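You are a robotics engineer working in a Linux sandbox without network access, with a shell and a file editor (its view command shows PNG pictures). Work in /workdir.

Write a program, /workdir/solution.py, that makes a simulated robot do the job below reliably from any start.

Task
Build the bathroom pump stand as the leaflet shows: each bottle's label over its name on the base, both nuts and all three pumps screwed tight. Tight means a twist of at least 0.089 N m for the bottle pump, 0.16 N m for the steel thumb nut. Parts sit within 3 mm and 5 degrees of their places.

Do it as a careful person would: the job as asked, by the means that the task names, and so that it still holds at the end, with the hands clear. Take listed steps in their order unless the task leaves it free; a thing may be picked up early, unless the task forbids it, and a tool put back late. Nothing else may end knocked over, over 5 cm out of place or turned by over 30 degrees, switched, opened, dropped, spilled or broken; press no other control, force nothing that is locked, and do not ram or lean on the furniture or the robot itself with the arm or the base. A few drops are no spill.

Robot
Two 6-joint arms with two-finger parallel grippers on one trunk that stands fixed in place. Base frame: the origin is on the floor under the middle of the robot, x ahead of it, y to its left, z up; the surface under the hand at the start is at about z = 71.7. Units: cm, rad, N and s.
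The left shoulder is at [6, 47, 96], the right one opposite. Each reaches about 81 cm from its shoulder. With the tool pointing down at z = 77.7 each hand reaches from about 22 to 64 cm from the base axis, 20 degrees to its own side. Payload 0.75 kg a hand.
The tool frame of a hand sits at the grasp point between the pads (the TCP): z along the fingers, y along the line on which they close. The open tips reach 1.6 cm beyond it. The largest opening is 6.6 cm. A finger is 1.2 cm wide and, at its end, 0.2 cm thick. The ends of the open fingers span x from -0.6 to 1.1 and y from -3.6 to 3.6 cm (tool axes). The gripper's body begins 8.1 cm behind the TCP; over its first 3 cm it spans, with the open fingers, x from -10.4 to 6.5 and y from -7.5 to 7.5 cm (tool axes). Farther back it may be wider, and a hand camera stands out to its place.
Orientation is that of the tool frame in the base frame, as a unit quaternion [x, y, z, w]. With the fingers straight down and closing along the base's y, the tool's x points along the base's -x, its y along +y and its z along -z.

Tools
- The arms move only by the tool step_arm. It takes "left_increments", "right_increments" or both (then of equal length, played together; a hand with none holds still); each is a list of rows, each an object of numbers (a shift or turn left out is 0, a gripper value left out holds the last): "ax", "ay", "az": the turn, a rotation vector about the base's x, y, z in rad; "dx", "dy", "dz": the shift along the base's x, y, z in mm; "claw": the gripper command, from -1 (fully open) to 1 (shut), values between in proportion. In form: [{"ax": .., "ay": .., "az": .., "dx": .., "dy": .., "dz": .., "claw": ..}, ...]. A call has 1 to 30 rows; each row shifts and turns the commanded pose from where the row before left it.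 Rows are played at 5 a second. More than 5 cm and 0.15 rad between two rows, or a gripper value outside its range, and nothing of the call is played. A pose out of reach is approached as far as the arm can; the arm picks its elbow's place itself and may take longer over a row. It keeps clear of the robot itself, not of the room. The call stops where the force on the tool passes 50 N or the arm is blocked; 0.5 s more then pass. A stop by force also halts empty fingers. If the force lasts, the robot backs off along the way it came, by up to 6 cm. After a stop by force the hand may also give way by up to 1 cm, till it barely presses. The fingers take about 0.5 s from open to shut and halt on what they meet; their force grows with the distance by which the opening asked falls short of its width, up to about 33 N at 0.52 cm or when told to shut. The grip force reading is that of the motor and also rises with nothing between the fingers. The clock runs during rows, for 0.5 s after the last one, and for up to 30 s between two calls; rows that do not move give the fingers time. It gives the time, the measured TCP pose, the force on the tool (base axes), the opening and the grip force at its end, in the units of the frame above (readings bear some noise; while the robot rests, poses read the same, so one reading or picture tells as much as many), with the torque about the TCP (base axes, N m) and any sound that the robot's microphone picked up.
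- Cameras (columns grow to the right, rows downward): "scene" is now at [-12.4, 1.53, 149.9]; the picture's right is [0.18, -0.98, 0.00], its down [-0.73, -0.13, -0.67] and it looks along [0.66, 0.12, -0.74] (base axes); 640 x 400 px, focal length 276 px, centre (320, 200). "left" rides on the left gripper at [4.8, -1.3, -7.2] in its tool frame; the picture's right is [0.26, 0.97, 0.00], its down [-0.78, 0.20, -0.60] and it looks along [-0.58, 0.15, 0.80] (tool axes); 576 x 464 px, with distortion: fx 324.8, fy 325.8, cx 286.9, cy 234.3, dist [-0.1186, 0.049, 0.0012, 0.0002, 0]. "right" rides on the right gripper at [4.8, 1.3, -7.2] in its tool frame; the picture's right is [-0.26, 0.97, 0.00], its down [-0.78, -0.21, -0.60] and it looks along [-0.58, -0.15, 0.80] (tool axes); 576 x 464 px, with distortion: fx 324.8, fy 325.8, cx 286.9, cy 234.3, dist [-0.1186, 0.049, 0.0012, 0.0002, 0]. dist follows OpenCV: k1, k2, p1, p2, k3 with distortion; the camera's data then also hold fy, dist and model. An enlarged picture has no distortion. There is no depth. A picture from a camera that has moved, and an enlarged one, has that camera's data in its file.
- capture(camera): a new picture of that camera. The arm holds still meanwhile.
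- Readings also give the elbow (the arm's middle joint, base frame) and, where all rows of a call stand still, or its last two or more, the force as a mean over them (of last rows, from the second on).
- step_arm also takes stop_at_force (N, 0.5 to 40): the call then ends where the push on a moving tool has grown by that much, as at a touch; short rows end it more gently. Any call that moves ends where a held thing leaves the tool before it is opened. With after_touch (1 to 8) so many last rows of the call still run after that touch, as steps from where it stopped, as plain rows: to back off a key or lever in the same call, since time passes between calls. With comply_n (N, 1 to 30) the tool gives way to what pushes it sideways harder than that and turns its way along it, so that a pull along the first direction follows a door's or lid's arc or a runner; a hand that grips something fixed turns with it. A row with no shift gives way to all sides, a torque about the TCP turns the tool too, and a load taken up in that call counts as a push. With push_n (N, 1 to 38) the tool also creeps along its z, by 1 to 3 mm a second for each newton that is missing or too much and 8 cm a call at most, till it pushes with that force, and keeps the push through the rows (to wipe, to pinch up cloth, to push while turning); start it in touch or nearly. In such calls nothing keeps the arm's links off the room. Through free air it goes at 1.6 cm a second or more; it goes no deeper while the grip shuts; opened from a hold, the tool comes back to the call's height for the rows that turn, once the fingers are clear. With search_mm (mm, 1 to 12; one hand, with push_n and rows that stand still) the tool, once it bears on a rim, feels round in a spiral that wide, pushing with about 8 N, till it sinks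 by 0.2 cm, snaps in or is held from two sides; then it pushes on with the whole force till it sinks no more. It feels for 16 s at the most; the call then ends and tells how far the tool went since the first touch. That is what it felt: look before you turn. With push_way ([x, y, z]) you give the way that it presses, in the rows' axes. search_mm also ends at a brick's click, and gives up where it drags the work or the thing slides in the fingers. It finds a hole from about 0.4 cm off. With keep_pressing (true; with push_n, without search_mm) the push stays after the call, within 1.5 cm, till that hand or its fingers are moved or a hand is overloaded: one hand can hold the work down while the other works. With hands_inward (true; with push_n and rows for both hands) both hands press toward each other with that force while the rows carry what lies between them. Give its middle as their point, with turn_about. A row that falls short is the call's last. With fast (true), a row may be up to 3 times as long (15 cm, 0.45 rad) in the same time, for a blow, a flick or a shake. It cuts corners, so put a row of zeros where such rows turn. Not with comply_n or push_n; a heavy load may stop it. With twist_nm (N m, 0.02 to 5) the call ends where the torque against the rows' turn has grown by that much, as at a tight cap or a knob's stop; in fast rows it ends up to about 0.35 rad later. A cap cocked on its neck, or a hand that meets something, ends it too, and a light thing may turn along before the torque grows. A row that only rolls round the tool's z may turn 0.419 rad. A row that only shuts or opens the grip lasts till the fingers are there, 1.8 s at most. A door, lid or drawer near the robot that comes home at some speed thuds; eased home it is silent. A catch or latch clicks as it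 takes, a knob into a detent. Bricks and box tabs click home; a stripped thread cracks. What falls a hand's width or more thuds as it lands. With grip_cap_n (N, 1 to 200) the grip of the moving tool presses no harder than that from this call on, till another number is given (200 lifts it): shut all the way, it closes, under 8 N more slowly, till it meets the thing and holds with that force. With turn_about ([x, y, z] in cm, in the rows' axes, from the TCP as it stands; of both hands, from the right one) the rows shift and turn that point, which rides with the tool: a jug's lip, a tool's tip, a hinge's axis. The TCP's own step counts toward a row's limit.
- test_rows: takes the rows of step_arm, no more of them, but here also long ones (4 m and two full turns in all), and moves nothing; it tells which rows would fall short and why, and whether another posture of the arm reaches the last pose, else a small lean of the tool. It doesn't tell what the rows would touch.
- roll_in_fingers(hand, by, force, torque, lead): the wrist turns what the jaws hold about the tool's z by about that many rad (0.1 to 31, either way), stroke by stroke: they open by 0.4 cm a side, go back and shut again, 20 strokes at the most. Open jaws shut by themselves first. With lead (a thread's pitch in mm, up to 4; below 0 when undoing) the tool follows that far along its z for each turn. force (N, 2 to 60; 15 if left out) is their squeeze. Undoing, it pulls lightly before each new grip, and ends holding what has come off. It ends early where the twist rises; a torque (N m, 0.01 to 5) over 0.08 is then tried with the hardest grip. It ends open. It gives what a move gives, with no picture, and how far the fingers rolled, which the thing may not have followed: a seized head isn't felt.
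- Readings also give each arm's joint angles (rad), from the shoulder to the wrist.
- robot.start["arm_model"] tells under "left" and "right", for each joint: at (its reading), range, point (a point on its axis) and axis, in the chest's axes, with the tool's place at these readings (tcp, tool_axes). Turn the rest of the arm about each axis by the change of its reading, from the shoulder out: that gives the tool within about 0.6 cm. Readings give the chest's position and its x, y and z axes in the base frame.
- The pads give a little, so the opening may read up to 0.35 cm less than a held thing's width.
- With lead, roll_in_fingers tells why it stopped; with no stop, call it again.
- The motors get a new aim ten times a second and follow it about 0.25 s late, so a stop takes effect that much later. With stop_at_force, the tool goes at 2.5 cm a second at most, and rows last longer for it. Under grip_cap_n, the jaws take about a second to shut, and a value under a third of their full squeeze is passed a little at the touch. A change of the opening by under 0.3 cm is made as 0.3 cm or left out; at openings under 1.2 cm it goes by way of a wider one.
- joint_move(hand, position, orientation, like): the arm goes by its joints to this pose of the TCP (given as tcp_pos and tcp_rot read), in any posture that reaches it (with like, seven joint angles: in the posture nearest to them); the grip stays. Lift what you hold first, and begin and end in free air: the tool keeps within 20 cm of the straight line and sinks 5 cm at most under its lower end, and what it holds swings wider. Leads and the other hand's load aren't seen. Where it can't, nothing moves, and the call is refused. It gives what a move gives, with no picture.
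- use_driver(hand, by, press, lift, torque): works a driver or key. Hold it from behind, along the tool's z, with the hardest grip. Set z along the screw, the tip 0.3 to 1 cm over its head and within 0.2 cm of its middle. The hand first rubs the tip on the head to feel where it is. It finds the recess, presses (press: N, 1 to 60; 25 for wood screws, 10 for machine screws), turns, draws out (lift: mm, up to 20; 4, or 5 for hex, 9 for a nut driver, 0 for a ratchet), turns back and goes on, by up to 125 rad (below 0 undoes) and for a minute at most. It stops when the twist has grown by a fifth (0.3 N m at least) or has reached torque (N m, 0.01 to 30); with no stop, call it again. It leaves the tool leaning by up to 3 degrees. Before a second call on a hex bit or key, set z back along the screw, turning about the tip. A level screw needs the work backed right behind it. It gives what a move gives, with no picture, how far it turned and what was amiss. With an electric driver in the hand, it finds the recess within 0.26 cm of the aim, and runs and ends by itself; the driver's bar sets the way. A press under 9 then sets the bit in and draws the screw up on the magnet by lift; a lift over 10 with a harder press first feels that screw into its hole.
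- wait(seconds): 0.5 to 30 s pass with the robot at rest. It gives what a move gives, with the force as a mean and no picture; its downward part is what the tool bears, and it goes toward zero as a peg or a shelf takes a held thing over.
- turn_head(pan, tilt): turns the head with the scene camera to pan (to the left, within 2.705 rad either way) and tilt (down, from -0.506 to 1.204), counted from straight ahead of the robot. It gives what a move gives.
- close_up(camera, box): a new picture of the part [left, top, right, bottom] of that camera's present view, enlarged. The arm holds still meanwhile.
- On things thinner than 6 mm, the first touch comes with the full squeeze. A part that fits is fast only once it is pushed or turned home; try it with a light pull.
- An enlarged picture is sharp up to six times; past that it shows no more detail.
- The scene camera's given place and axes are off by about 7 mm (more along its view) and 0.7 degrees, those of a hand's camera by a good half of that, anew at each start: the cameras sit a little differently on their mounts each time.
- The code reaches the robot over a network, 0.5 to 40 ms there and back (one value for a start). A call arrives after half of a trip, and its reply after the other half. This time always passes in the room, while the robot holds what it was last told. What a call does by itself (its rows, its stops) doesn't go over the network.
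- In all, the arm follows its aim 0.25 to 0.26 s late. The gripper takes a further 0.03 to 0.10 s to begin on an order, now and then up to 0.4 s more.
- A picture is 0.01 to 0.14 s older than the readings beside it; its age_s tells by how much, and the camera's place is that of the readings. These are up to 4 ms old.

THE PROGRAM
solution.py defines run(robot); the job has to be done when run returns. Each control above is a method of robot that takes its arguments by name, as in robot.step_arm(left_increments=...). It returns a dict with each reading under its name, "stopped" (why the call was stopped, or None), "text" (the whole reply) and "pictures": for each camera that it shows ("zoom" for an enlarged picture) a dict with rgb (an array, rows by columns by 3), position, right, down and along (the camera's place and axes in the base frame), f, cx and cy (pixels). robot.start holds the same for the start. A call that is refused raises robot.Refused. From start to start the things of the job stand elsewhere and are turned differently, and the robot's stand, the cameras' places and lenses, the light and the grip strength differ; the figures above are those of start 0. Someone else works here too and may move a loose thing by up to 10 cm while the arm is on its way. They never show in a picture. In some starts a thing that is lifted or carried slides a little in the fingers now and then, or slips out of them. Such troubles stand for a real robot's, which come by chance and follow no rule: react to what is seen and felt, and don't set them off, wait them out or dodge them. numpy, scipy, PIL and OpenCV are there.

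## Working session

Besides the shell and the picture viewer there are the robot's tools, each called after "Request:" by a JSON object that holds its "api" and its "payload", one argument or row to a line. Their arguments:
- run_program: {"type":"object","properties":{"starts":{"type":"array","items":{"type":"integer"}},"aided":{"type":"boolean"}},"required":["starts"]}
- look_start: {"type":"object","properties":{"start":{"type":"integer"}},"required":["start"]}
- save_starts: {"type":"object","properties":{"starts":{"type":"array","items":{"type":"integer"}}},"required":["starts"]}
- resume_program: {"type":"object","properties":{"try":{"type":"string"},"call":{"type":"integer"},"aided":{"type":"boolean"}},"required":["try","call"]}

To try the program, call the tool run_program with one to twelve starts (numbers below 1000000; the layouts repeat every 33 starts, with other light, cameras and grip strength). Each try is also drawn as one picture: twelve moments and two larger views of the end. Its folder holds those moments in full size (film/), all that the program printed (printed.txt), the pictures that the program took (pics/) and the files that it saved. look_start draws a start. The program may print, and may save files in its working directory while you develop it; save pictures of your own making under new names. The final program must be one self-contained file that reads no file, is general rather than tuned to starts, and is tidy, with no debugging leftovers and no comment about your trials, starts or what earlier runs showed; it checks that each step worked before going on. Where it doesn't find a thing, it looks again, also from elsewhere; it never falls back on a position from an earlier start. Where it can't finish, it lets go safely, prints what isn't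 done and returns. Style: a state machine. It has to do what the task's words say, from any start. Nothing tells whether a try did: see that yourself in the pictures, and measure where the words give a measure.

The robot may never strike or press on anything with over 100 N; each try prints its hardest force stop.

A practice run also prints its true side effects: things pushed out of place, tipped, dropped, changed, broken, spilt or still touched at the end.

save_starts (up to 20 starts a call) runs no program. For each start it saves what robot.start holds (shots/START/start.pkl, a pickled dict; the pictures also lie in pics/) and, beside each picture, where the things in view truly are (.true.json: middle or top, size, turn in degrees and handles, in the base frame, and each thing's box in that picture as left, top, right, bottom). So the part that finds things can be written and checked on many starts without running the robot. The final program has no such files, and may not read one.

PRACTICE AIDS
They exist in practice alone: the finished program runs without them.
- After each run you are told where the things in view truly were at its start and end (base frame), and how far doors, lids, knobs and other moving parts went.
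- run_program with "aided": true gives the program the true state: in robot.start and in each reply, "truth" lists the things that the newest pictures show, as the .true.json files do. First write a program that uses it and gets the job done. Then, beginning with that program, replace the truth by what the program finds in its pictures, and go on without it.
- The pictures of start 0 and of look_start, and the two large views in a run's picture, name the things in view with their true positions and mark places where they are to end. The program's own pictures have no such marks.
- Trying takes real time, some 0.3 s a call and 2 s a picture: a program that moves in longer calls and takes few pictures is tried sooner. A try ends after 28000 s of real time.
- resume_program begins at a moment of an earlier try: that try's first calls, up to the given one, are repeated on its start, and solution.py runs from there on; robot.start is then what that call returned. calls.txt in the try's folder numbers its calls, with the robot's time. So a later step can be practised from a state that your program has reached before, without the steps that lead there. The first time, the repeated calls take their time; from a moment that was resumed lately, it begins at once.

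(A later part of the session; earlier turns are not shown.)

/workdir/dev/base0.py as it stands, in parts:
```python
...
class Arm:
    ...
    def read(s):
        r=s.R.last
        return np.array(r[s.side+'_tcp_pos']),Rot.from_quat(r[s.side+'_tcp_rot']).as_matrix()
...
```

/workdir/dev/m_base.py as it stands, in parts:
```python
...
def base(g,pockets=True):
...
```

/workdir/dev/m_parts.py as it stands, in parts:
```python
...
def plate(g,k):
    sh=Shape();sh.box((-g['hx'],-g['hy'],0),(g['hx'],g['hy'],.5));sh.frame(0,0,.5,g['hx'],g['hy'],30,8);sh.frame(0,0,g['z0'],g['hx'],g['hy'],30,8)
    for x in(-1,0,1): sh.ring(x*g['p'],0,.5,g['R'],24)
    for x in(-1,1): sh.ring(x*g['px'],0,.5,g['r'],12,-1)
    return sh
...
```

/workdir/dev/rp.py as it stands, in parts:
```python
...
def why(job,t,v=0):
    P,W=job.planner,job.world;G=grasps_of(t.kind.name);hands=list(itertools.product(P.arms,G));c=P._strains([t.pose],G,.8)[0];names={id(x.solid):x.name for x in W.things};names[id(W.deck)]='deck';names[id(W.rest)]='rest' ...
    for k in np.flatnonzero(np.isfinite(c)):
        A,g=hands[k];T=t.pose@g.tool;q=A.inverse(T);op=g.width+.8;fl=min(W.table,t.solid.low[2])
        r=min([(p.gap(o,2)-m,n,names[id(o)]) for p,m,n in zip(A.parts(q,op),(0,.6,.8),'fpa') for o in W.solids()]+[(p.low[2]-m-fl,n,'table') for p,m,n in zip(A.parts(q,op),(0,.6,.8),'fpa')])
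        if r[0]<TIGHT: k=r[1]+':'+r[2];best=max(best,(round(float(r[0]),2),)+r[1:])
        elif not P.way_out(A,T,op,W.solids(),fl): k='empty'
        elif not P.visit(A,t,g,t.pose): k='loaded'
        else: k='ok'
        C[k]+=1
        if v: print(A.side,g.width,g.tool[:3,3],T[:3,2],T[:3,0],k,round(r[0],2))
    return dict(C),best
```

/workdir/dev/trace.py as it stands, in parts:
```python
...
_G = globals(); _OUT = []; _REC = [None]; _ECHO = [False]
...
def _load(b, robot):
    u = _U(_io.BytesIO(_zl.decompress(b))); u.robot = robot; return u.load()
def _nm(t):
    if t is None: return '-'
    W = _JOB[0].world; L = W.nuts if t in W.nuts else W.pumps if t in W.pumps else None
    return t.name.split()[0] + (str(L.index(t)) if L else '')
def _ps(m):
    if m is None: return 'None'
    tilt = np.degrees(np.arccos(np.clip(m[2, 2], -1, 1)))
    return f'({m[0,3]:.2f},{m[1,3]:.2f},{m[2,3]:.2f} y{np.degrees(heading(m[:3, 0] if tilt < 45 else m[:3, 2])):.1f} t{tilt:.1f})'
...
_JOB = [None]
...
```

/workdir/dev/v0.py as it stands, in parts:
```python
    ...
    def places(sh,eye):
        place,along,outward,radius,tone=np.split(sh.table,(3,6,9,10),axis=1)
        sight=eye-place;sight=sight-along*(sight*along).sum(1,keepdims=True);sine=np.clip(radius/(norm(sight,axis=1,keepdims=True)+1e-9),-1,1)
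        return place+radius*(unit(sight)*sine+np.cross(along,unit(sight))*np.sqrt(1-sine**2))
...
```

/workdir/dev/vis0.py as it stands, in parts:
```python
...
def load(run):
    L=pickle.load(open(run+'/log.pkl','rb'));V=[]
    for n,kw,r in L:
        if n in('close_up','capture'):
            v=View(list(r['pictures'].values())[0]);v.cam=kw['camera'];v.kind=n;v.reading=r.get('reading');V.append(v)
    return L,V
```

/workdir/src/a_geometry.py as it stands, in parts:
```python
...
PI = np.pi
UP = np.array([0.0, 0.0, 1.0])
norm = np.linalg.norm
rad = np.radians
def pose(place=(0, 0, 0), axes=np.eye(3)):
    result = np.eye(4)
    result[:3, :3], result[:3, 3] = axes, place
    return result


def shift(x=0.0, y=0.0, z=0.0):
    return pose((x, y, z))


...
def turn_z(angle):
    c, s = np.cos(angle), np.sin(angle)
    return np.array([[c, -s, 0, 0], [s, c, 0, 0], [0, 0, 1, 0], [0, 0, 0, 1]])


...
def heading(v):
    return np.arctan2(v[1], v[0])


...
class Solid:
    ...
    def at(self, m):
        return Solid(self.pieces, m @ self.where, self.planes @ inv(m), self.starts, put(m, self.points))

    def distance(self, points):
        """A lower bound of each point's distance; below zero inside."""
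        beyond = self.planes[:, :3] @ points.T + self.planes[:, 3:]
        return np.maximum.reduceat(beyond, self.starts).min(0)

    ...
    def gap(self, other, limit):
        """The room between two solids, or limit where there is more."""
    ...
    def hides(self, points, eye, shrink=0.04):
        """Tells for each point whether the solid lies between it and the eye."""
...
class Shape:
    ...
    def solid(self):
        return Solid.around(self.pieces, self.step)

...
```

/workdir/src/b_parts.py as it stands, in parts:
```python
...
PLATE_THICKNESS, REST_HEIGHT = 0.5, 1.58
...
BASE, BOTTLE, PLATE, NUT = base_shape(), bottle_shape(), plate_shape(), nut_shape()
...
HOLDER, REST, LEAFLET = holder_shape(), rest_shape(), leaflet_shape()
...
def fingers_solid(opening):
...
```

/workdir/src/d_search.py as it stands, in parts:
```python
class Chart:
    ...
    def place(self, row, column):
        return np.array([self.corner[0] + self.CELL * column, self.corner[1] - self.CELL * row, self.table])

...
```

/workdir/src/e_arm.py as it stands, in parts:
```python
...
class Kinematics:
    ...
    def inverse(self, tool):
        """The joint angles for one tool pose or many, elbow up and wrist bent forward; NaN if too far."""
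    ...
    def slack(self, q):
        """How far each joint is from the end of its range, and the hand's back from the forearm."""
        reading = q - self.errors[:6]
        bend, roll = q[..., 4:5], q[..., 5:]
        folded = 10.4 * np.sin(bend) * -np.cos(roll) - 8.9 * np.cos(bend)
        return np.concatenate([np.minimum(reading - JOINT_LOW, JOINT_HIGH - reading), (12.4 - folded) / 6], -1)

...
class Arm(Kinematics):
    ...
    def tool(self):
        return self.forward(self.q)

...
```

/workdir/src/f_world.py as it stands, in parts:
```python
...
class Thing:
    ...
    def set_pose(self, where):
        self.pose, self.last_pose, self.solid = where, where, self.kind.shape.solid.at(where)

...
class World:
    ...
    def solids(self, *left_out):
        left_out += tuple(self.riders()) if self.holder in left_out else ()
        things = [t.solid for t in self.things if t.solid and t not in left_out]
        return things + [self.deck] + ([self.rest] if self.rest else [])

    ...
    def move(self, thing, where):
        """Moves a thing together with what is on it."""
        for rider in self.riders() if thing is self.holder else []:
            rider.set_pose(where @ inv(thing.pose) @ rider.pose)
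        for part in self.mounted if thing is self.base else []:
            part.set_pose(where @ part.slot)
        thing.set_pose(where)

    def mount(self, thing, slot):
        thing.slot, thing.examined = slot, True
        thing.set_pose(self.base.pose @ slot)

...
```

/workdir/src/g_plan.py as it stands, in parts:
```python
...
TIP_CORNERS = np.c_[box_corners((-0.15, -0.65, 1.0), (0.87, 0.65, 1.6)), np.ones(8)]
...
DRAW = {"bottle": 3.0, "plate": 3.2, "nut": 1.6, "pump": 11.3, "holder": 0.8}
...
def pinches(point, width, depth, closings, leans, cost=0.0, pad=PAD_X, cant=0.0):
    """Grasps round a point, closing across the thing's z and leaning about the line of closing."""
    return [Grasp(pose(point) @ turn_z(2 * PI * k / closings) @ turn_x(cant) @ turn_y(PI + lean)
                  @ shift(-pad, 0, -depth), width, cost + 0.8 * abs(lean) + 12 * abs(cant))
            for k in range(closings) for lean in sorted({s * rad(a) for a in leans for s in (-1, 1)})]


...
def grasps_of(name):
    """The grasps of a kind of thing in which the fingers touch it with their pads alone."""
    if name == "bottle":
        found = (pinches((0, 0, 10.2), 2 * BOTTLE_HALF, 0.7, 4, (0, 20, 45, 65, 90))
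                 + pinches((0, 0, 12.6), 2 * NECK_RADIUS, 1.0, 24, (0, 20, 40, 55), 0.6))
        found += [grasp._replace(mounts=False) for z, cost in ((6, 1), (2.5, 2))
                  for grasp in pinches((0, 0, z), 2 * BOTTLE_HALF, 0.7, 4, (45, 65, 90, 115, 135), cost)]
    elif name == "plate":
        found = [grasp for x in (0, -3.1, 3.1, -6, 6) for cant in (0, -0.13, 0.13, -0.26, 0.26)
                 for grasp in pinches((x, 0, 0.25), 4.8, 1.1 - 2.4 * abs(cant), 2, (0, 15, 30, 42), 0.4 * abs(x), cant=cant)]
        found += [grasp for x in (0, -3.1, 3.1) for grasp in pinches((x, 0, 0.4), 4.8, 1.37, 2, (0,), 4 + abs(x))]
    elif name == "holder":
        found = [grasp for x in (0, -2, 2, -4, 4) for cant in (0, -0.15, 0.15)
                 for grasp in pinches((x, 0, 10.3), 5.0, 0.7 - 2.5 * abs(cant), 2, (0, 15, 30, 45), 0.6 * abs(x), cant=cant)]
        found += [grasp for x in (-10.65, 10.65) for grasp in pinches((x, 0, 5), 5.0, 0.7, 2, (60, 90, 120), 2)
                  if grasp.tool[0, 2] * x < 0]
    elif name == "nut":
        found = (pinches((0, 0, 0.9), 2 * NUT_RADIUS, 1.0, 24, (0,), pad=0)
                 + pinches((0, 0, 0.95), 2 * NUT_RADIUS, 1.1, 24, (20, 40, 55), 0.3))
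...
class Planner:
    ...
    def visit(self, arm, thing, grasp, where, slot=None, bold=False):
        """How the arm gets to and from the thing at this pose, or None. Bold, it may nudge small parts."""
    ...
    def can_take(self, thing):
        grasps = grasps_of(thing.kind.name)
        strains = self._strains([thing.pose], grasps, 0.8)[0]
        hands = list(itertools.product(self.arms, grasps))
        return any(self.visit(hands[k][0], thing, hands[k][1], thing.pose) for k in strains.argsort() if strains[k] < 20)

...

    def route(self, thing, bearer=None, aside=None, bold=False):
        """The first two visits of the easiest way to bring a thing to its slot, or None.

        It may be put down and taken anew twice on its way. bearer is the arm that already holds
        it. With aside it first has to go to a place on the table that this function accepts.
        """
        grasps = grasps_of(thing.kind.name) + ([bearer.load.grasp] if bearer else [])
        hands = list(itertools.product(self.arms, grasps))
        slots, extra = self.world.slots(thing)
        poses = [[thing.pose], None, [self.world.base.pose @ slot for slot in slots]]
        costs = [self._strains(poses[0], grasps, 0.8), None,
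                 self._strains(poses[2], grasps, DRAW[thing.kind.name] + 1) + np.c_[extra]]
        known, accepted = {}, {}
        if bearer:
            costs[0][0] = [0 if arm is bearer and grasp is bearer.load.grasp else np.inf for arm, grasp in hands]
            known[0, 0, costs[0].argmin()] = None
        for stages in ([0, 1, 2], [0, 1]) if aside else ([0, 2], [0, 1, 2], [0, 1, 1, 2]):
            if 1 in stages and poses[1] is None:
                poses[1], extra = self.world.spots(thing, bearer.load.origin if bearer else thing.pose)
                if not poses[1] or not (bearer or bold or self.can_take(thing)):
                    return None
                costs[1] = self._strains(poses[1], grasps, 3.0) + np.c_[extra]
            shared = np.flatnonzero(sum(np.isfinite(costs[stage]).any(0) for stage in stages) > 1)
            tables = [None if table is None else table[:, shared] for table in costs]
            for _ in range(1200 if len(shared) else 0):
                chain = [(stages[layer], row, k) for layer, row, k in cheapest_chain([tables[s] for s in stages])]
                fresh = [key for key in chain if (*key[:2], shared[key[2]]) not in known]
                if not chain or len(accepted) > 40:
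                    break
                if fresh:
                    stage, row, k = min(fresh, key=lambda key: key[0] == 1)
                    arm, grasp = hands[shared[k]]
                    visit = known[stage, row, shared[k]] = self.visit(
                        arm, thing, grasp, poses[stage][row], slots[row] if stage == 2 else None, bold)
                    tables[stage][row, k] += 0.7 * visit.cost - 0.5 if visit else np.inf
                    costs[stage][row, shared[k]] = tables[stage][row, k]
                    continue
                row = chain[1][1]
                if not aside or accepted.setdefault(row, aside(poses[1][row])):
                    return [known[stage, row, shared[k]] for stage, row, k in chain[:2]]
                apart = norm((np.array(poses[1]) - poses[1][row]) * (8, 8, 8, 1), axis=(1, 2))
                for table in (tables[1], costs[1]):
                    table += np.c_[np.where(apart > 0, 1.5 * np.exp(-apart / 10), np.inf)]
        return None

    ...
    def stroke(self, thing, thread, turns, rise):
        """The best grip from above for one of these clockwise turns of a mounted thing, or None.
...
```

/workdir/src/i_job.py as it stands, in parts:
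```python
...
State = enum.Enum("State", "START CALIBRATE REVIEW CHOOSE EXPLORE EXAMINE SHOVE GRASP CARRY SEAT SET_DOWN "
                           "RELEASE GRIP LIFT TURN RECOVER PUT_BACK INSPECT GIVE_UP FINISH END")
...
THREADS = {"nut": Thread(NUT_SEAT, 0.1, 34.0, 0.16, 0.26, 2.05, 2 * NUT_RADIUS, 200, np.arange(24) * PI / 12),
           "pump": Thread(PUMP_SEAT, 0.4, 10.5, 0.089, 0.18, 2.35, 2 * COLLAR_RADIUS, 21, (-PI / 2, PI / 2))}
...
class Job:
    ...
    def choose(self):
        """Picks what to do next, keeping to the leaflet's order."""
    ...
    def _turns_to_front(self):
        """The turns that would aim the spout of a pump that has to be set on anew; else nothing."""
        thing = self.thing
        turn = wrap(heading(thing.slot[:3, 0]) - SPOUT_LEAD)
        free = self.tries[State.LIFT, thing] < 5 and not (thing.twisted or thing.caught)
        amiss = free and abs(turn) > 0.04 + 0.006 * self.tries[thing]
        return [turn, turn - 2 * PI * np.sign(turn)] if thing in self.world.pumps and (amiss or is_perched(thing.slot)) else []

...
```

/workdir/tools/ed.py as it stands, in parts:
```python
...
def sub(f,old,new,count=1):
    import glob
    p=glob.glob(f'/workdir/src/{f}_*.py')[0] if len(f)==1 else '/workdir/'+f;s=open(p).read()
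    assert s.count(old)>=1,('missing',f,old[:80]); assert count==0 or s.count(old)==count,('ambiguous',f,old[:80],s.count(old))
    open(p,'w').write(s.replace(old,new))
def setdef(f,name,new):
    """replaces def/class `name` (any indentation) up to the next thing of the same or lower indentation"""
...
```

```bash
cd /workdir && cat dev/rp.py | head -45; cat dev/f_3.py | head -20; ls runs | grep -E "^04[1345]|^037" | tr '\n' ' '; du -sh runs; df -h . | tail -1
```

```text
# offline replay helpers: job,name=at('028_start0',call); play(job,name,nstates)
exec(open('/workdir/dev/lib.py').read())
exec(compile(open('/workdir/dev/trace.py').read(),'/workdir/dev/trace.py','exec'))
_ECHO[0]=True
def rundir(r): return glob.glob(f'/workdir/runs/{r}')[0] if '_start' in r else '/workdir/runs/%03d_start%s'%(int(r.split('.')[0]),r.split('.')[1])
def picture(run,n,name):
    return cv2.imread(f'{run}/pics/{n:03d}_{name}.png')[...,::-1].copy()
class Diverged(BaseException): pass
class Replay:
    class Refused(Exception): pass
    def __init__(s,run,n):
        s.run=run;s.start,L=pickle.load(open(run+'/log.pkl','rb'));s.all=L;s.L=[x for x in L if x[0]>n or (x[0]==n and isinstance(x[3],str))]
        s.picno={};k=0
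        for x in L:
            if not isinstance(x[3],str) and x[3]['pictures']: k+=1;s.picno[x[0]]=k
    def reply(s,n):
        r=dict(next(x[3] for x in s.all if x[0]==n and not isinstance(x[3],str)));r['pictures']={k:dict(p,rgb=picture(s.run,PICNO(s,n),k)) for k,p in r['pictures'].items()};return r
    def __getattr__(s,name):
        def f(**kw):
            if not s.L or s.L[0][1]!=name: raise Diverged(name)
            n,_,k,r=s.L.pop(0)
            if isinstance(r,str): raise s.Refused(r)
            return s.reply(n)
        return f
def PICNO(s,n): return sorted({int(os.path.basename(f).split('_')[0]) for f in glob.glob(s.run+'/pics/*.png')}|{0})[s.picno[n]]
def at(run,call):
    run=rundir(run);S=pickle.load(open(run+'/snaps.pkl','rb'))
    n,name,b=[x for x in S if x[0]<=call][-1] if isinstance(call,int) else [x for x in S if x[0]<=call[0] and x[1]==call[1]][-1]
    rec=_REC[0]=_Rec(Replay(run,n),n);job=_JOB[0]=_load(b,rec);return job,name
def play(job,name,count=1):
    try:
        for _ in range(count):
            try: name=getattr(job,name.lower())().name
            except Mishap: name='RECOVER'
    except Diverged as e: print('diverged',e)
    return name
FITS=[]
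_hook(Fit,'__init__',lambda r,m,f,shape,guess,views,spread,reach=.5,others=(),*a,**k: FITS.append((f,shape,guess,views,others)))
def showfit(k,s=1,g=.7):
    f,shape,guess,views,others=FITS[k];ims=[]
    for v in views:
        im=gam(cv2.resize(np.clip(v.rgb[...,::-1],0,255).astype(np.uint8),None,fx=s,fy=s,interpolation=cv2.INTER_CUBIC),g);draw(v,shape,guess,im,s,(255,255,0),others);ims.append(draw(v,shape,f.pose,im,s,(255,0,255),others))
    return ims
def quiet(): _ECHO[0]=False;_G['_dump']=lambda j:0
Thing.caught=False;Thing.unexplored=1.0
# cached first surveys: for r,job,v,T in cases(): ...
exec(open('/workdir/dev/f_2.py').read())
def cases(names=None):
    for r,png,f,c,cam,T,n,poses,table in pickle.load(open('/workdir/dev/surveys.pkl','rb')):
        if names and r not in names: continue
        job,name=at(r,(n,'REVIEW'));W=job.world
        for t,p in zip(W.things,poses):
            if p is not None: job.eyes._adopt(t,p)
        v=View(dict(rgb=cv2.imdecode(png,1),f=f,cx=c[0]+.5,cy=c[1]+.5),cam,job.eyes._arms());FITS.clear()
        yield r,job,v,T
if sys.argv[0].endswith('f_3.py'):
    for r,job,v,T in cases(sys.argv[1:]):
        t0=time.time();job.eyes.find(v,job.world.things);print(r,f'{time.time()-t0:.0f}s',report(job.world,T,v),flush=True)
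037_start0 037_start10 037_start12 037_start13 037_start14 037_start15 037_start16 037_start3 037_start5 037_start6 037_start7 037_start9 041_start34 041_start35 041_start36 041_start37 041_start41 041_start44 041_start45 041_start48 041_start49 041_start50 041_start51 041_start52 043_start33 043_start36 043_start38 043_start39 043_start40 043_start42 043_start43 043_start46 043_start47 043_start48 043_start68 043_start81 044_start66 044_start67 044_start69 044_start70 044_start72 044_start73 044_start74 044_start77 044_start78 044_start82 044_start83 044_start84 045_start20 045_start21 045_start22 045_start23 045_start24 045_start25 045_start26 045_start27 045_start28 045_start29 045_start30 045_start31 15G	runs
/dev/vda        252G   17G   66G  20% /
```

```bash
cd /workdir && cat > dev/w_0.py <<'E'
# worlds (as the program saw them before its first grasp) of all layouts -> dev/worlds.pkl
exec(open('/workdir/dev/rp.py').read());_ECHO[0]=False
out={}
for d in sorted(glob.glob('/workdir/runs/04[1345]_start*')):
    s=int(d.split('start')[1]);S=pickle.load(open(d+'/snaps.pkl','rb'))
    k=next((i for i,x in enumerate(S) if x[1] in('GRASP',)),None)
    if k is None: continue
    job=_load(S[k-1][2],None)
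    if s%33 not in out or sum(t.pose is None for t in job.world.things)<=out[s%33][0]: out[s%33]=(sum(t.pose is None for t in job.world.things),S[k-1][2])
pickle.dump({k:v[1] for k,v in out.items()},open('/workdir/dev/worlds.pkl','wb'))
for k in sorted(out):
    W=_load(out[k][1],None).world
    f=lambda t:'?' if t.pose is None else f'{t.pose[0,3]:.0f},{t.pose[1,3]:.0f}'
    y=lambda t:'' if t.pose is None else f'/{np.degrees(heading(t.pose[:3,0])):.0f}'
    print(k,'B',f(W.base)+y(W.base),'P',f(W.plate)+y(W.plate),'L',f(W.leaflet)+y(W.leaflet),'H',f(W.holder),'b',*map(f,W.bottles),'n',*map(f,W.nuts),'p',*map(f,W.pumps))
E
python3 dev/w_0.py; ls -la dev/worlds.pkl
```

```text
0 B 29,7/-84 P 45,12/111 L 68,18/-85 H 49,-18 b 38,40 28,34 47,53 n 29,-32 47,-41 p 36,-12 55,-9 55,-24
1 B 28,16/90 P 47,3/94 L 68,13/-88 H 52,-28 b 34,35 51,46 38,14 n 30,-21 53,-13 p 26,-4 33,-21 34,-4
2 B 35,-0/-76 P 54,-3/-81 L 73,-15/-109 H 45,-38 b 45,19 34,20 56,28 n 29,-55 51,-20 p 32,-44 38,-20 46,-54
3 B 33,17/-69 P 52,4/84 L 70,-5/-88 H 48,-28 b 46,44 71,28 55,22 n 33,-18 39,-43 p 37,-28 37,-15 44,-12
4 B 34,8/72 P 54,10/103 L 76,11/-83 H 61,-22 b 34,37 51,39 43,28 n 51,-44 51,-7 p 41,5 59,-7 40,-5
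5 B 28,-3/-86 P 53,4/111 L 73,-7/-87 H 50,-30 b 39,15 44,43 41,23 n 58,-13 56,-46 p 35,-33 40,-13 33,-41
6 B 41,-4/-86 P 55,8/91 L 75,13/-83 H 57,-33 b 30,33 26,23 29,13 n 42,-38 61,-13 p 46,-42 50,-27 52,-45
7 B 39,9/106 P 58,9/90 L 79,16/-81 H 63,-21 b 58,49 44,29 35,28 n 32,-15 50,-1 p 44,-23 48,-31 70,-20
8 B 44,18/-105 P 52,-3/83 L 72,-5/-97 H 48,-34 b 58,56 58,31 72,33 n 26,-1 57,-14 p 33,-6 56,-20 49,-51
9 B 38,7/-79 P 57,5/88 L 80,16/-94 H 52,-28 b 50,56 36,29 56,28 n 27,-33 30,-11 p 43,-22 44,-28 58,-34
10 B 32,15/77 P 47,8/112 L 75,1/-92 H 54,-31 b 57,32 60,6 52,44 n 37,-24 45,-21 p 34,-39 34,-9 61,-37
11 B 33,-3/129 P 48,4/114 L 67,20/-77 H 60,-28 b 23,26 37,46 25,19 n 40,-27 45,-17 p 43,-36 46,-12 68,-36
12 B 37,5/-96 P 48,1/-96 L 63,-24/-99 H 28,-39 b 53,40 39,33 24,24 n 36,-22 46,-29 p 36,-18 26,-18 35,-56
13 B 33,4/-92 P 45,4/100 L 65,2/-74 H 46,-22 b 31,37 46,33 33,30 n 31,-15 23,1 p 37,-17 44,-30 50,-20
14 B 30,10/95 P 43,5/111 L 69,7/-88 H 44,-23 b 41,48 24,30 43,25 n 36,-18 35,-7 p 37,-10 38,-23 42,-15
15 B 29,14/128 P 43,29/113 L 71,22/-63 H 49,-12 b 35,64 41,47 47,39 n 59,12 47,11 p 45,-27 47,-11 53,-27
16 B 26,12/-115 P 50,18/99 L 70,18/-82 H 52,-18 b 48,57 35,36 24,62 n 36,-40 61,-22 p 37,-25 35,-9 60,-12
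17 B 42,9/-79 P 55,11/101 L 69,18/-80 H 52,-25 b 49,41 35,33 49,28 n 71,-30 28,5 p 39,-15 50,6 56,-25
18 B 37,-9/-101 P 50,7/84 L 72,8/-75 H 61,-29 b 54,43 53,26 26,15 n 38,-37 71,-29 p 47,-39 70,-24 61,-20
19 B 35,21/-104 P 48,-1/98 L 68,1/-81 H 52,-29 b 47,47 49,38 48,24 n 28,-6 33,-21 p 61,-27 29,-0 35,-16
20 B 33,5/-91 P 48,6/97 L 73,-2/-91 H 49,-31 b 32,48 49,38 44,24 n 30,-39 38,-18 p 44,-17 36,-38 43,-42
21 B 41,5/99 P 50,8/104 L 73,3/-75 H 59,-23 b 36,26 31,4 45,34 n 44,-33 46,-25 p 38,-32 45,-21 69,-37
22 B 34,3/84 P 52,-2/105 L 69,19/-65 H 60,-37 b 34,40 44,38 26,20 n 45,-14 37,-37 p 55,-19 52,-33 51,-44
23 B 37,-2/105 P 53,4/97 L 73,1/-85 H 57,-31 b 39,27 48,22 29,20 n 37,-34 60,-12 p 32,-30 39,-25 63,-43
24 B 36,10/-73 P 52,2/73 L 71,-2/-99 H 46,-35 b 56,24 59,42 34,30 n 42,-16 28,-12 p 36,-17 32,-33 36,-46
25 B 38,7/-134 P 57,9/91 L 73,5/-90 H 54,-25 b 41,36 59,44 51,33 n 33,-32 ? p 49,-8 63,-32 57,-43
26 B 30,-14/78 P 40,-16/86 L 81,-18/-94 H 37,-47 b 59,43 42,41 50,28 n 42,5 46,-38 p 30,-35 38,-32 45,-46
27 B 45,6/125 P 62,7/85 L 79,15/-80 H 56,-31 b 49,44 60,30 32,31 n 54,-10 40,-42 p 40,-26 35,-39 62,-38
28 B 36,12/81 P 49,13/97 L 71,4/-90 H 53,-28 b 49,34 32,49 67,32 n 37,-43 35,-28 p 42,-16 33,-28 57,-32
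29 B 34,-4/83 P 48,2/99 L 76,2/-82 H 56,-31 b 29,27 44,26 59,23 n 72,-31 31,-37 p 55,-47 54,-17 30,-32
30 B 39,-5/-83 P 49,-1/80 L 71,6/-85 H 49,-38 b 46,32 46,20 31,12 n 30,-6 58,-34 p 39,-49 36,-29 57,-31
31 B 43,-9/-89 P 54,-11/88 L 72,-2/-99 H 50,-43 b 47,11 49,18 31,8 n 39,-28 55,-28 p 38,-26 33,-42 57,-31
-rw-r--r-- 1 agent agent 4774078 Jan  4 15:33 dev/worlds.pkl
```

```bash
cd /workdir && cat > /tmp/a.py <<'E'
exec(open('/workdir/dev/f_4.py').read()); _G['_dump']=lambda j:0; _ECHO[0]=False
job,name=at('45.27',(261,'CHOOSE'))
W=job.world;P=job.planner
A=P.arms[0];print(W.table)
best=[]
for g in grasps_of('plate'):
    T=W.plate.pose@g.tool;q=A.inverse(T)
    best.append((np.nan_to_num(A.slack(q),nan=-9).min(),A.slack(A.inverse(shift(z=.8)@T)).min(),(T[2]@TIP_CORNERS.T).min()-abs(T[2,1])*2.4,g.tool[:3,3],T[:3,2],q))
best.sort(key=lambda b:-b[0])
for b in best[:4]: print(b)
print(len(grasps_of('plate')))
E
python3 /tmp/a.py 2>&1 | tail; grep -n "^PLATE\|^REST\|def plate\|def fingers_solid\|^PALM\|^FOREARM_SOLID\|^DECK" -A7 src/b_parts.py | head -70
```

```text
72.30166830009274
(np.float64(0.03729747221080748), np.float64(0.05447665860639028), np.float64(71.98803189015295), array([5.93, 0.15, 0.82]), array([ 0.18, -0.52, -0.84]), array([ 0.42,  1.16,  0.81,  0.57,  0.84, -1.64]))
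(np.float64(0.03513808863932133), np.float64(0.0525405624233819), np.float64(71.99770468748417), array([6.54, 0.06, 0.48]), array([ 0.18, -0.52, -0.84]), array([0.41, 1.16, 0.82, 0.58, 0.84, 1.49]))
(np.float64(0.011887816556575892), np.float64(0.028003979287718028), np.float64(72.00535180204186), array([6.46, 0.09, 0.61]), array([ 0.23, -0.28, -0.93]), array([0.49, 1.18, 0.7 , 0.18, 0.93, 1.85]))
(np.float64(0.0029634901093766874), np.float64(0.02177687740777401), np.float64(72.03675129753016), array([6.06, 0.15, 0.82]), array([ 0.13, -0.69, -0.72]), array([ 0.35,  1.19,  0.82,  0.88,  0.89, -1.91]))
356
10:PLATE_THICKNESS, REST_HEIGHT = 0.5, 1.58
11-NUT_RADIUS, NUT_BOSS, NUT_TOP = 1.2, 0.5, 1.4
12-TUBE_END, COLLAR_RADIUS, COLLAR_TOP, PUMP_TOP, SPOUT_Z, SPOUT_END = -9.8, 1.5, 1.6, 4.4, 4.0, 2.93
13-
14-
15-def base_shape():
16-    shape = Shape()
17-    shape.box((-12.8, -3.35, 0), (12.8, 3.35, POCKET_FLOOR))
--
62:def plate_shape():
63-    shape = Shape()
64-    webs = (-14.1, -POCKET_PITCH, 0, POCKET_PITCH, 14.1)
65-    for s in (-1, 1):
66-        shape.box((-12.8, s * 1.2, 0), (12.8, s * 2.4, PLATE_THICKNESS))
67-        for a, b in zip(webs, webs[1:]):
68-            section = ((a + 1.35, -0.1), (b - 1.35, -0.1), (max(a + 0.6, -12.8), 1.3), (min(b - 0.6, 12.8), 1.3))
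69-            shape.pieces.append(np.array([(x, s * y, z) for x, y in section for z in (0, PLATE_THICKNESS)]))
--
158:def fingers_solid(opening):
159-    pieces = []
160-    for s in (-1, 1):
161-        sections = [box_corners((x0, s * (opening / 2 + y0), z), (x1, s * (opening / 2 + y1), z))[::2]
162-                    for z, x0, x1, y0, y1 in FINGER]
163-        pieces += [np.vstack(pair) for pair in zip(sections, sections[1:])]
164-    return Solid.around(pieces, 0.5)
165-
--
167:PALM = Solid.around([box_corners((-3.2, -7.5, -11.5), (3.2, 7.5, -8.1)),
168-                     box_corners((-10.4, -2.4, -14.5), (0, 2.4, -8.1)),
169-                     box_corners((3.0, -3.2, -11.0), (6.5, 3.2, -5.6)),
170-                     box_corners((-3.5, -3.5, -23.0), (3.5, 3.5, -11.5))], 1.0)
171:FOREARM_SOLID = Solid.around([box_corners((-3.5, -3.5, -3), (3.5, 3.5, 32))], 1.5)
172-# The deck that carries the arms, and their feet; z counts from the shoulders' height.
173:DECK = Solid.around([box_corners((-25, -64, -36), (17.2, 64, -12.5))]
174-                    + [np.vstack([disc_corners(6, y, z, 7.5) for z in (-12.5, 4)]) for y in (-47, 47)], 2.0)
```

```bash
cd /workdir && cat > /tmp/e.py <<'E'
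exec(open('/workdir/tools/ed.py').read())
sub('g','''        found = [grasp for x in (0, -3.1, 3.1, -6, 6) for cant in (0, -0.13, 0.13, -0.26, 0.26)
                 for grasp in pinches((x, 0, 0.25), 4.8, 1.1 - 2.4 * abs(cant), 2, (0, 15, 30, 42), 0.4 * abs(x), cant=cant)]
''','''        found = [grasp for x in (0, -3.1, 3.1, -6, 6, -9, 9, -11.5, 11.5) for cant in (0, -0.13, 0.13, -0.26, 0.26)
                 for grasp in pinches((x, 0, 0.25), 4.8, 1.1 - 2.4 * abs(cant), 2, (0, 15, 30, 42),
                                      0.4 * abs(x) + max(abs(x) - 6, 0), cant=cant)]
''')
sub('g','''                    tables[stage][row, k] += 0.7 * visit.cost - 0.5 if visit else np.inf
                    costs[stage][row, shared[k]] = tables[stage][row, k]
                    continue
''','''                    tables[stage][row, k] += 0.7 * visit.cost - 0.5 if visit else np.inf
                    if stage == 1:
                        alike = np.ix_(norm(places - places[row], axis=1) < 1, sides[shared] == sides[shared[k]])
                        tables[1][alike] += 0.05 * min(visit.cost, 2) if visit else 0.1
                    continue
''')
E
python3 /tmp/e.py; sed -n '/def route/,/return None$/p' src/g_plan.py >/dev/null; cat tools/ed.py
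```

```text
import re
def sub(f,old,new,count=1):
    import glob
    p=glob.glob(f'/workdir/src/{f}_*.py')[0] if len(f)==1 else '/workdir/'+f;s=open(p).read()
    assert s.count(old)>=1,('missing',f,old[:80]); assert count==0 or s.count(old)==count,('ambiguous',f,old[:80],s.count(old))
    open(p,'w').write(s.replace(old,new))
def setdef(f,name,new):
    """replaces def/class `name` (any indentation) up to the next thing of the same or lower indentation"""
    import glob
    p=glob.glob(f'/workdir/src/{f}_*.py')[0];L=open(p).read().split('\n')
    hits=[i for i,l in enumerate(L) if re.match(r'\s*(def|class) '+name+r'\b',l)];assert len(hits)==1,(name,hits);i=hits[0];ind=len(L[i])-len(L[i].lstrip())
    j=i+1
    while j<len(L) and (not L[j].strip() or len(L[j])-len(L[j].lstrip())>ind): j+=1
    while not L[j-1].strip(): j-=1
    new=new.strip('\n').split('\n') if new.strip() else []
    if not new: j+=1+(ind==0)
    open(p,'w').write('\n'.join(L[:i]+new+L[j:]))
```

```bash
cd /workdir && cat > /tmp/e.py <<'E'
exec(open('/workdir/tools/ed.py').read())
setdef('g','route','''
    def route(self, thing, bearer=None, aside=None, bold=False):
        """The first two visits of the easiest way to bring a thing to its slot, or None.

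        It may be put down and taken anew twice on its way. bearer is the arm that already holds
        it. With aside it first has to go to a place on the table that this function accepts.
        """
        grasps = grasps_of(thing.kind.name) + ([bearer.load.grasp] if bearer else [])
        stops = functools.partial(Stops, self, thing, grasps, bold)
        slots, extra = self.world.slots(thing)
        origin = stops([thing.pose], [0], 0.8)
        goal = stops([self.world.base.pose @ slot for slot in slots], extra, DRAW[thing.kind.name] + 1, slots)
        if bearer:
            origin.begin_in(bearer)
        visits = None if aside else cheapest_visits([origin, goal])
        if visits or not (bearer or bold or self.can_take(thing)):
            return visits
        spots, extra = self.world.spots(thing, bearer.load.origin if bearer else thing.pose)
        if not spots:
            return None
        table = stops(spots, extra, 3.0)
        if not aside:
            return cheapest_visits([origin, table, goal]) or cheapest_visits([origin, table, table, goal])
        for _ in range(40):
            visits = cheapest_visits([origin, table, goal]) or cheapest_visits([origin, table])
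            if not visits or aside(visits[1].where):
                return visits
            table.shun(visits[1].where)
        return None
''')
setdef('g','cheapest_chain','''
class Stops:
    """Poses at which a thing may be taken or left, with a cost for each pose (row) and each hand (column).

    A hand is an arm with a grasp. The costs begin as guesses and are put right as visits are tried.
    """

    def __init__(self, planner, thing, grasps, bold, poses, extra, lift, slots=None):
        self.planner, self.thing, self.bold, self.poses, self.slots = planner, thing, bold, np.array(poses), slots
        self.hands, self.visits = list(itertools.product(planner.arms, grasps)), {}
        self.sides = np.array([arm.sign for arm, _ in self.hands])
        self.costs = planner.strains(poses, grasps, lift) + np.c_[extra]

    def begin_in(self, bearer):
        self.costs[0] = [0 if arm is bearer and grasp is bearer.load.grasp else np.inf for arm, grasp in self.hands]
        self.visits[0, self.costs.argmin()] = None

    def try_visit(self, row, column):
        """Plans one visit. If it is hard, others by that arm to the same place get a little dearer."""
        arm, grasp = self.hands[column]
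        visit = self.planner.visit(arm, self.thing, grasp, self.poses[row], self.slots and self.slots[row], self.bold)
        self.visits[row, column] = visit
        self.costs[row, column] += 0.7 * visit.cost - 0.5 if visit else np.inf
        alike = np.ix_(norm(self.poses[:, :2, 3] - self.poses[row, :2, 3], axis=1) < 3, self.sides == arm.sign)
        self.costs[alike] += 0.04 * min(visit.cost, 2) if visit else 0.08

    def shun(self, where):
        """Bars this pose, and makes those like it dearer."""
        apart = norm((self.poses - where) * (8, 8, 8, 1), axis=(1, 2))
        self.costs += np.c_[np.where(apart > 0, 1.5 * np.exp(-apart / 10), np.inf)]


def cheapest_visits(stages):
    """The first two visits of the cheapest chain that leads through one of each of these stops, or None."""
    links = [np.flatnonzero(np.isfinite(before.costs).any(0) & np.isfinite(after.costs).any(0))
             for before, after in zip(stages, stages[1:])]
    for _ in range(1500 if all(map(len, links)) else 0):
        chain = cheapest_chain(stages, links)
        untried = [(stops, row, column) for stops, row, column in chain if (row, column) not in stops.visits]
        if not untried:
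            return [stops.visits[row, column] for stops, row, column in chain[:2]] or None
        stops, row, column = min(untried, key=lambda entry: len(entry[0].poses))
        stops.try_visit(row, column)
    return None


def cheapest_chain(stages, links):
    """Picks a row at each of the stops, and from the columns of each link one that leads to the next.

    Gives (stops, row, column) for both ends of each link, or nothing if every chain is barred.
    """
    totals, choices = np.zeros(len(stages[0].poses)), []
    for before, after, columns in zip(stages, stages[1:], links):
        leaving = totals[:, None] + before.costs[:, columns]
        arriving = leaving.min(0) + after.costs[:, columns]
        totals = arriving.min(1)
        choices.append((before, after, columns, leaving, arriving))
    row, chain = totals.argmin(), []
    if not np.isfinite(totals[row]):
        return []
    for before, after, columns, leaving, arriving in reversed(choices):
        k = arriving[row].argmin()
        source = leaving[:, k].argmin()
        chain = [(before, source, columns[k]), (after, row, columns[k])] + chain
        row = source
    return chain
''')
sub('g','_strains','strains',0)
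sub('dev/rp.py','_strains','strains',0)
E
python3 /tmp/e.py; grep -n "_strains" src/*.py; cat > dev/dry.py <<'E'
# kinematic dry run of the planner: python3 dev/dry.py real 0 1 2 | mix 100 101 ...
exec(open('/workdir/dev/rp.py').read());_ECHO[0]=False;_G['_dump']=lambda j:0
WS=pickle.load(open('/workdir/dev/worlds.pkl','rb'))
def real(k):
    job=_JOB[0]=_load(WS[k],None);W=job.world
    for t in W.things:
        if t.pose is not None: t.examined=True;t.front_known=t.kind.name!='bottle' or t.front_known
    return job
def mix(seed):
    R=np.random.default_rng(seed);keys=[k for k in WS if k!=25]
    while 1:
        job=real(R.choice(keys));W=job.world
        def other():
            o=real(R.choice(keys)).world;_JOB[0]=job;return o
        def jit(things,src,sd,deg,o):
            c=np.mean([t.pose[:3,3] for t in src],0);M=shift(*R.normal(0,sd,2),W.table-o.table)@pose(c)@turn_z(rad(R.normal(0,deg)))@pose(-c)
            P=[M@t.pose for t in src]
            for t,p in zip(things,P): t.set_pose(p)
        o=other();jit([W.base],[o.base],2.5,12,o)
        if R.random()<.5: o=other()
        jit([W.plate,W.leaflet],[o.plate,o.leaflet],2,5,o);W.rest=REST.solid.at(W.plate.pose@shift(z=-REST_HEIGHT))
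        o=other();g=lambda w:[w.holder]+w.nuts+w.pumps;jit(g(W),g(o),2,7,o)
        o=other();jit(W.bottles,o.bottles,2,10,o)
        for b in W.bottles:
            b.front_known=True
            if b.pose[2,2]>.9: jit([b],[b],1,120,W)
        G=[[W.base.solid],[W.plate.solid,W.rest,W.leaflet.solid],[t.solid for t in g(W)],[W.deck]]+[[b.solid] for b in W.bottles]
        if all(a.gap(b,.3)>.25 for A,B in itertools.combinations(G,2) for a in A for b in B) and all(t.solid.low[0]>19 for t in W.things): break
    P=W.grid+UP*(W.table+.1);eye=np.array([-12.5,0,149.5])
    W.bare=(P[:,0]>22)&(np.abs(P[:,1]-2)<58)&~np.any([s.hides(P,eye)|(s.distance(P)<.8) for s in W.solids()],0)
    return job
def dry(job,verbose=False):
    W,P=job.world,job.planner;notes=[];_OUT.clear()
    job._sort_bottles=lambda b:None
    for t in W.things:
        if t.pose is None: W.things.remove(t);[L.remove(t) for L in W.steps+[W.parts] if t in L];notes.append('missing')
    for _ in range(60):
        s=job.choose().name;t=job.thing
        if s=='GRASP':
            t.moves+=1
            if t is W.holder and W.holder_home is None: W.holder_home=t.pose
            W.bare|=t.solid.distance(W.grid+UP*(W.table+.3))<2.5
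            if job.place.slot is not None and t is not W.holder: W.mount(t,job.place.slot)
            else: W.move(t,job.place.where);t.front_known=True
            if t is W.plate and abs(job.pick.grasp.tool[0,3])>7.5: notes.append('plate-end')
        elif s=='GRIP':
            th=THREADS[t.kind.name];turns=job._turns_to_front()
            if turns and not P.stroke(t,th,turns,1.6): notes.append('nolift')
            r=P.stroke(t,th,[2*PI],0)
            if not r: return 'NOSTROKE '+_nm(t),notes
            if r[1][1]<1.5: notes.append(f'short{r[1][1]:.1f}')
            if r[0].grasp.tool[2,2]>-.99: notes.append(f'lean{np.degrees(np.arccos(-r[0].grasp.tool[2,2])):.0f}')
            W.mount(t,shift(t.slot[0,3],0,th.seat));t.tight=True
        elif s=='SHOVE':
            job.tries[State.SHOVE]+=1;side=np.copysign(1,W.base.pose[0,0]);along=side*W.base.pose[:3,0];W.move(W.base,pose(along*min((2.3-W.deck_gap)/max(along[0],.1),6))@W.base.pose);notes.append('shove')
        elif s=='INSPECT': return 'ok',notes
        else:
            step=next(([t for t in st if not t.done] for st in W.steps if not all(t.done for t in st)),[W.holder])
            return 'STUCK '+' '.join(f'{_nm(t)}{_ps(t.pose)} m{t.moves} {why(job,t)}' for t in step),notes
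    return 'LOOP',notes
def prep(kind,k):
    job=(real if kind=='real' else mix)(k);job.driver.park=lambda a:None;job.eyes.refute=lambda t:None;return job
if sys.argv[0].endswith('dry.py'):
    for k in map(int,sys.argv[2:]):
        job=prep(sys.argv[1],k);t0=time.process_time()
        try: r,notes=dry(job)
        except Exception: r,notes='CRASH '+_tb.format_exc()[-400:],[]
        print(k,r,*notes,'B'+_ps(job.world.base.pose)[:40] if r!='ok' else '','moves',''.join(str(t.moves) for t in job.world.parts+[job.world.holder]),f'{time.process_time()-t0:.0f}s',flush=True)
E
export OMP_NUM_THREADS=1 OPENBLAS_NUM_THREADS=1; (python3 dev/dry.py real 25 0 1 2 3 4 5 > /tmp/d1.txt 2>&1 &) ; python3 dev/dry.py real 27 6 7 8 9 10 11 12; sleep 20; cat /tmp/d1.txt
```

```text
27 STUCK plate(61.71,7.37,73.62 y84.9 t0.7) m0 ({}, (-9,)) B(45.26,5.93,72.30 y125.4 t0.0) moves 1110000000 1s
6 ok  moves 1111112220 26s
7 ok  moves 1111111122 18s
8 ok plate-end  moves 1111111220 15s
9 ok plate-end  moves 1111112120 29s
10 ok  moves 1111211112 6s
11 ok  moves 1111111212 27s
12 ok  moves 1111111220 19s
25 ok missing  moves 111111112 7s
0 ok  moves 1111112222 31s
1 ok  moves 1111123112 12s
2 ok  moves 1111112110 14s
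3 ok  moves 1111122130 26s
4 ok  moves 1111121220 15s
5 ok  moves 1111111122 12s
```

```bash
cd /workdir && cat > /tmp/a.py <<'E'
exec(open('/workdir/dev/dry.py').read())
for k in (27,8,9):
  job=prep('real',k);W=job.world;P=job.planner;print(k,W.table,_ps(W.plate.pose))
  best=[]
  for A in P.arms:
   for g in grasps_of('plate'):
    T=W.plate.pose@g.tool;q=A.inverse(T)
    best.append((round(float(np.nan_to_num(A.slack(q),nan=-9).min()),3),A.side,round(float((T[2]@TIP_CORNERS.T).min()-abs(T[2,1])*2.4-W.table),2),g.tool[:3,3],T[:3,2],q))
  best.sort(key=lambda b:-b[0])
  for b in best[:8]: print(*b)
print(len(grasps_of('plate')))
E
python3 /tmp/a.py 2>&1 | tail -40; grep -h "route plate" runs/04[345]_start*/trace.txt | cut -c13-100 | sort | awk '{print $5}' | sort | uniq -c
```

```text
27 72.30166830009274 (61.71,7.37,73.62 y84.9 t0.7)
0.103 left -0.31 [11.96  0.09  0.61] [ 0.21 -0.28 -0.94] [0.4  1.09 0.88 0.22 0.87 1.73]
0.101 left -0.33 [11.43  0.15  0.82] [ 0.17 -0.51 -0.84] [ 0.32  1.09  0.94  0.62  0.85 -1.76]
0.098 left -0.32 [11.29  0.14  0.78] [ 0.21 -0.28 -0.94] [ 0.41  1.1   0.86  0.22  0.88 -1.4 ]
0.096 left -0.32 [12.04  0.06  0.48] [ 0.17 -0.51 -0.84] [0.31 1.1  0.94 0.62 0.84 1.37]
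0.072 left -0.34 [8.93 0.15 0.82] [ 0.17 -0.51 -0.84] [ 0.37  1.12  0.88  0.59  0.85 -1.69]
0.068 left -0.33 [9.54 0.06 0.48] [ 0.17 -0.51 -0.84] [0.36 1.13 0.88 0.6  0.85 1.43]
0.061 left -0.32 [9.46 0.09 0.61] [ 0.21 -0.28 -0.94] [0.44 1.13 0.8  0.2  0.9  1.79]
0.054 left -0.33 [8.79 0.14 0.78] [ 0.21 -0.28 -0.94] [ 0.45  1.14  0.77  0.2   0.92 -1.34]
8 72.92653782794748 (52.48,-2.93,74.30 y83.3 t0.4)
0.371 right 0.27 [-12.04   0.09   0.91] [ 0.15  0.25 -0.96] [0.57 0.82 1.4  0.2  0.67 2.1 ]
0.363 right 0.26 [-11.37   0.11   1.09] [ 0.15  0.25 -0.96] [ 0.59  0.83  1.37  0.19  0.68 -1.02]
0.359 right 0.87 [-12.35   0.     1.03] [ 0.06  0.5  -0.86] [0.46 0.83 1.45 0.72 0.7  1.62]
0.358 right 0.86 [-11.75   0.     1.38] [ 0.06  0.5  -0.86] [ 0.47  0.83  1.43  0.71  0.7  -1.49]
0.351 right 0.25 [-12.29   0.05   0.6 ] [ 0.17  0.66 -0.73] [0.42 0.82 1.61 1.28 0.58 0.99]
0.349 right 0.23 [-11.77   0.11   1.06] [ 0.17  0.66 -0.73] [ 0.43  0.81  1.61  1.26  0.58 -2.13]
0.348 right 0.83 [-11.98   0.     1.3 ] [ 0.08  0.67 -0.74] [ 0.41  0.84  1.52  1.12  0.7  -1.91]
0.342 right 0.85 [-12.5    0.     0.83] [ 0.08  0.67 -0.74] [0.4  0.85 1.53 1.13 0.7  1.21]
9 71.22916326830122 (56.95,5.00,72.91 y88.2 t3.5)
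0.231 left 0.05 [11.43  0.15  0.82] [ 0.16 -0.51 -0.85] [ 0.4   0.96  1.24  0.71  0.68 -1.77]
0.228 left 0.06 [12.04  0.06  0.48] [ 0.16 -0.51 -0.85] [0.38 0.97 1.25 0.72 0.68 1.35]
0.226 left 0.06 [11.96  0.09  0.61] [ 0.18 -0.27 -0.94] [0.47 0.97 1.16 0.24 0.73 1.83]
0.221 left 0.06 [11.29  0.14  0.78] [ 0.18 -0.27 -0.94] [ 0.48  0.97  1.14  0.23  0.74 -1.29]
0.202 left 0.06 [8.93 0.15 0.82] [ 0.16 -0.51 -0.85] [ 0.44  0.99  1.18  0.68  0.69 -1.69]
0.2 left 0.07 [9.54 0.06 0.48] [ 0.16 -0.51 -0.85] [0.43 1.   1.19 0.69 0.68 1.43]
0.195 left 0.1 [11.56  0.15  0.82] [ 0.13 -0.68 -0.72] [ 0.33  1.    1.27  1.06  0.76 -2.11]
0.188 left 0.08 [9.46 0.09 0.61] [ 0.18 -0.27 -0.94] [0.51 1.01 1.08 0.21 0.77 1.89]
636
      9 
     13 t0
      2 t1
      8 t15
      9 t30
      1 t42
      3 w4.8
```

```bash
cd /workdir && cat > /tmp/a.py <<'E'
exec(open('/workdir/dev/dry.py').read())
job=prep('real',27);W=job.world;P=job.planner;A=P.arms[0]
M=shift(61.67,7.34,W.table+1.5)@turn_z(rad(84.5))
body=PLATE.solid
for x in (6,9,11.5):
  for cant in (0,.13,.2,.26):
    best=[]
    for c in (-cant,cant):
      for g in pinches((x,0,.25),4.8,1.1-2.4*cant,2,(0,15,30,42),0,cant=c):
        T=M@g.tool;q=A.inverse(T)
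        best.append((round(float(np.nan_to_num(A.slack(q),nan=-9).min()),3),round(float((T[2]@TIP_CORNERS.T).min()-abs(T[2,1])*2.4-W.table),2),round(fingers_solid(5.3).at(g.tool).gap(body,.3),2),T[:3,2],q))
    best.sort(key=lambda b:-b[0]);print(x,cant,*best[0])
E
python3 /tmp/a.py 2>&1 | tail -40; sed -n '/^def plate_shape/,/^PALM/p' src/b_parts.py | grep -n "REST\|FINGER" 
```

```text
6 0 -9.0 1.03 0.25 [ 0.06  0.67 -0.74] [0.71  nan  nan  nan  nan  nan]
6 0.13 -0.092 0.41 0.26 [ 0.06 -0.51 -0.86] [0.39 1.29 0.53 0.52 1.1  1.65]
6 0.2 -0.013 0.07 0.26 [ 0.12 -0.51 -0.85] [0.4  1.21 0.7  0.55 0.96 1.56]
6 0.26 0.035 -0.23 0.25 [ 0.17 -0.52 -0.84] [ 0.42  1.16  0.8   0.57  0.85 -1.63]
9 0 -9.0 1.03 0.24 [ 0.06  0.67 -0.74] [0.68  nan  nan  nan  nan  nan]
9 0.13 -0.026 0.41 0.26 [ 0.06 -0.51 -0.86] [0.34 1.22 0.66 0.55 1.07 1.56]
9 0.2 0.038 0.06 0.25 [ 0.12 -0.51 -0.85] [ 0.36  1.16  0.79  0.57  0.94 -1.64]
9 0.26 0.078 -0.23 0.25 [ 0.17 -0.52 -0.84] [ 0.37  1.12  0.89  0.6   0.84 -1.71]
11.5 0 -0.182 1.03 0.25 [-0.06 -0.67 -0.74] [ 0.24  1.38  0.4   0.75  1.32 -1.6 ]
11.5 0.13 0.013 0.4 0.25 [ 0.06 -0.51 -0.86] [ 0.31  1.18  0.73  0.56  1.06 -1.63]
11.5 0.2 0.069 0.06 0.25 [ 0.12 -0.51 -0.85] [ 0.32  1.13  0.86  0.59  0.93 -1.71]
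11.5 0.26 0.111 -0.21 0.3 [ 0.22 -0.28 -0.93] [0.4  1.08 0.9  0.23 0.85 1.71]
72:        shape.box((x, -3.2, 0), (x + 1.4, 3.2, REST_HEIGHT))
88:HOLDER, REST, LEAFLET = holder_shape(), rest_shape(), leaflet_shape()
92:FINGER = ((1.6, -0.15, 0.87, 0.0, 0.28), (-3.0, -1.8, 1.8, 0.3, 2.2), (-4.2, -2.8, 2.8, 0.3, 2.7),
101:                    for z, x0, x1, y0, y1 in FINGER]
```

```bash
cd /workdir && cat > /tmp/e.py <<'E'
exec(open('/workdir/tools/ed.py').read())
sub('g','1.1 - 2.4 * abs(cant)','1.1 - 1.4 * abs(cant)')
sub('g','''        """Plans one visit. If it is hard, others by that arm to the same place get a little dearer."""''','''        """Plans one visit. If it is hard, that arm's other visits to the same spot of table get dearer."""''')
sub('g','''        alike = np.ix_(norm(self.poses[:, :2, 3] - self.poses[row, :2, 3], axis=1) < 3, self.sides == arm.sign)
        self.costs[alike] += 0.04 * min(visit.cost, 2) if visit else 0.08
''','''        near = norm(self.poses[:, :2, 3] - self.poses[row, :2, 3], axis=1) < 3
        if not (self.slots or near.all()):
            self.costs[np.ix_(near, self.sides == arm.sign)] += 0.04 * min(visit.cost, 2) if visit else 0.08
''')
E
python3 /tmp/e.py; export OMP_NUM_THREADS=1 OPENBLAS_NUM_THREADS=1; (python3 dev/dry.py real 8 9 $(seq 13 21) > /tmp/d1.txt 2>&1 &) ; python3 dev/dry.py real 22 23 24 $(seq 26 31); sleep 60; cat /tmp/d1.txt
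```

```text
22 ok  moves 1111111210 12s
23 ok  moves 1111111122 24s
24 ok  moves 1111112110 20s
26 ok  moves 1111112220 29s
27 STUCK plate(61.71,7.37,73.62 y84.9 t0.7) m0 ({'f:rest': 2, 'f:table': 4}, (0.02, 'f', 'table')) B(45.26,5.93,72.30 y125.4 t0.0) moves 1110000000 1s
28 ok  moves 1111121220 25s
29 ok  moves 1111111112 6s
30 ok  moves 1111111120 13s
31 ok  moves 1111111120 15s
8 ok plate-end  moves 1111111220 15s
9 ok  moves 1111112120 30s
13 ok  moves 1111121220 18s
14 ok  moves 1111212220 34s
15 ok  moves 1221112210 22s
16 ok  moves 1111121122 29s
17 ok  moves 1111111122 10s
18 ok  moves 1111111223 21s
19 ok  moves 1111122210 13s
20 ok  moves 1111111120 6s
```

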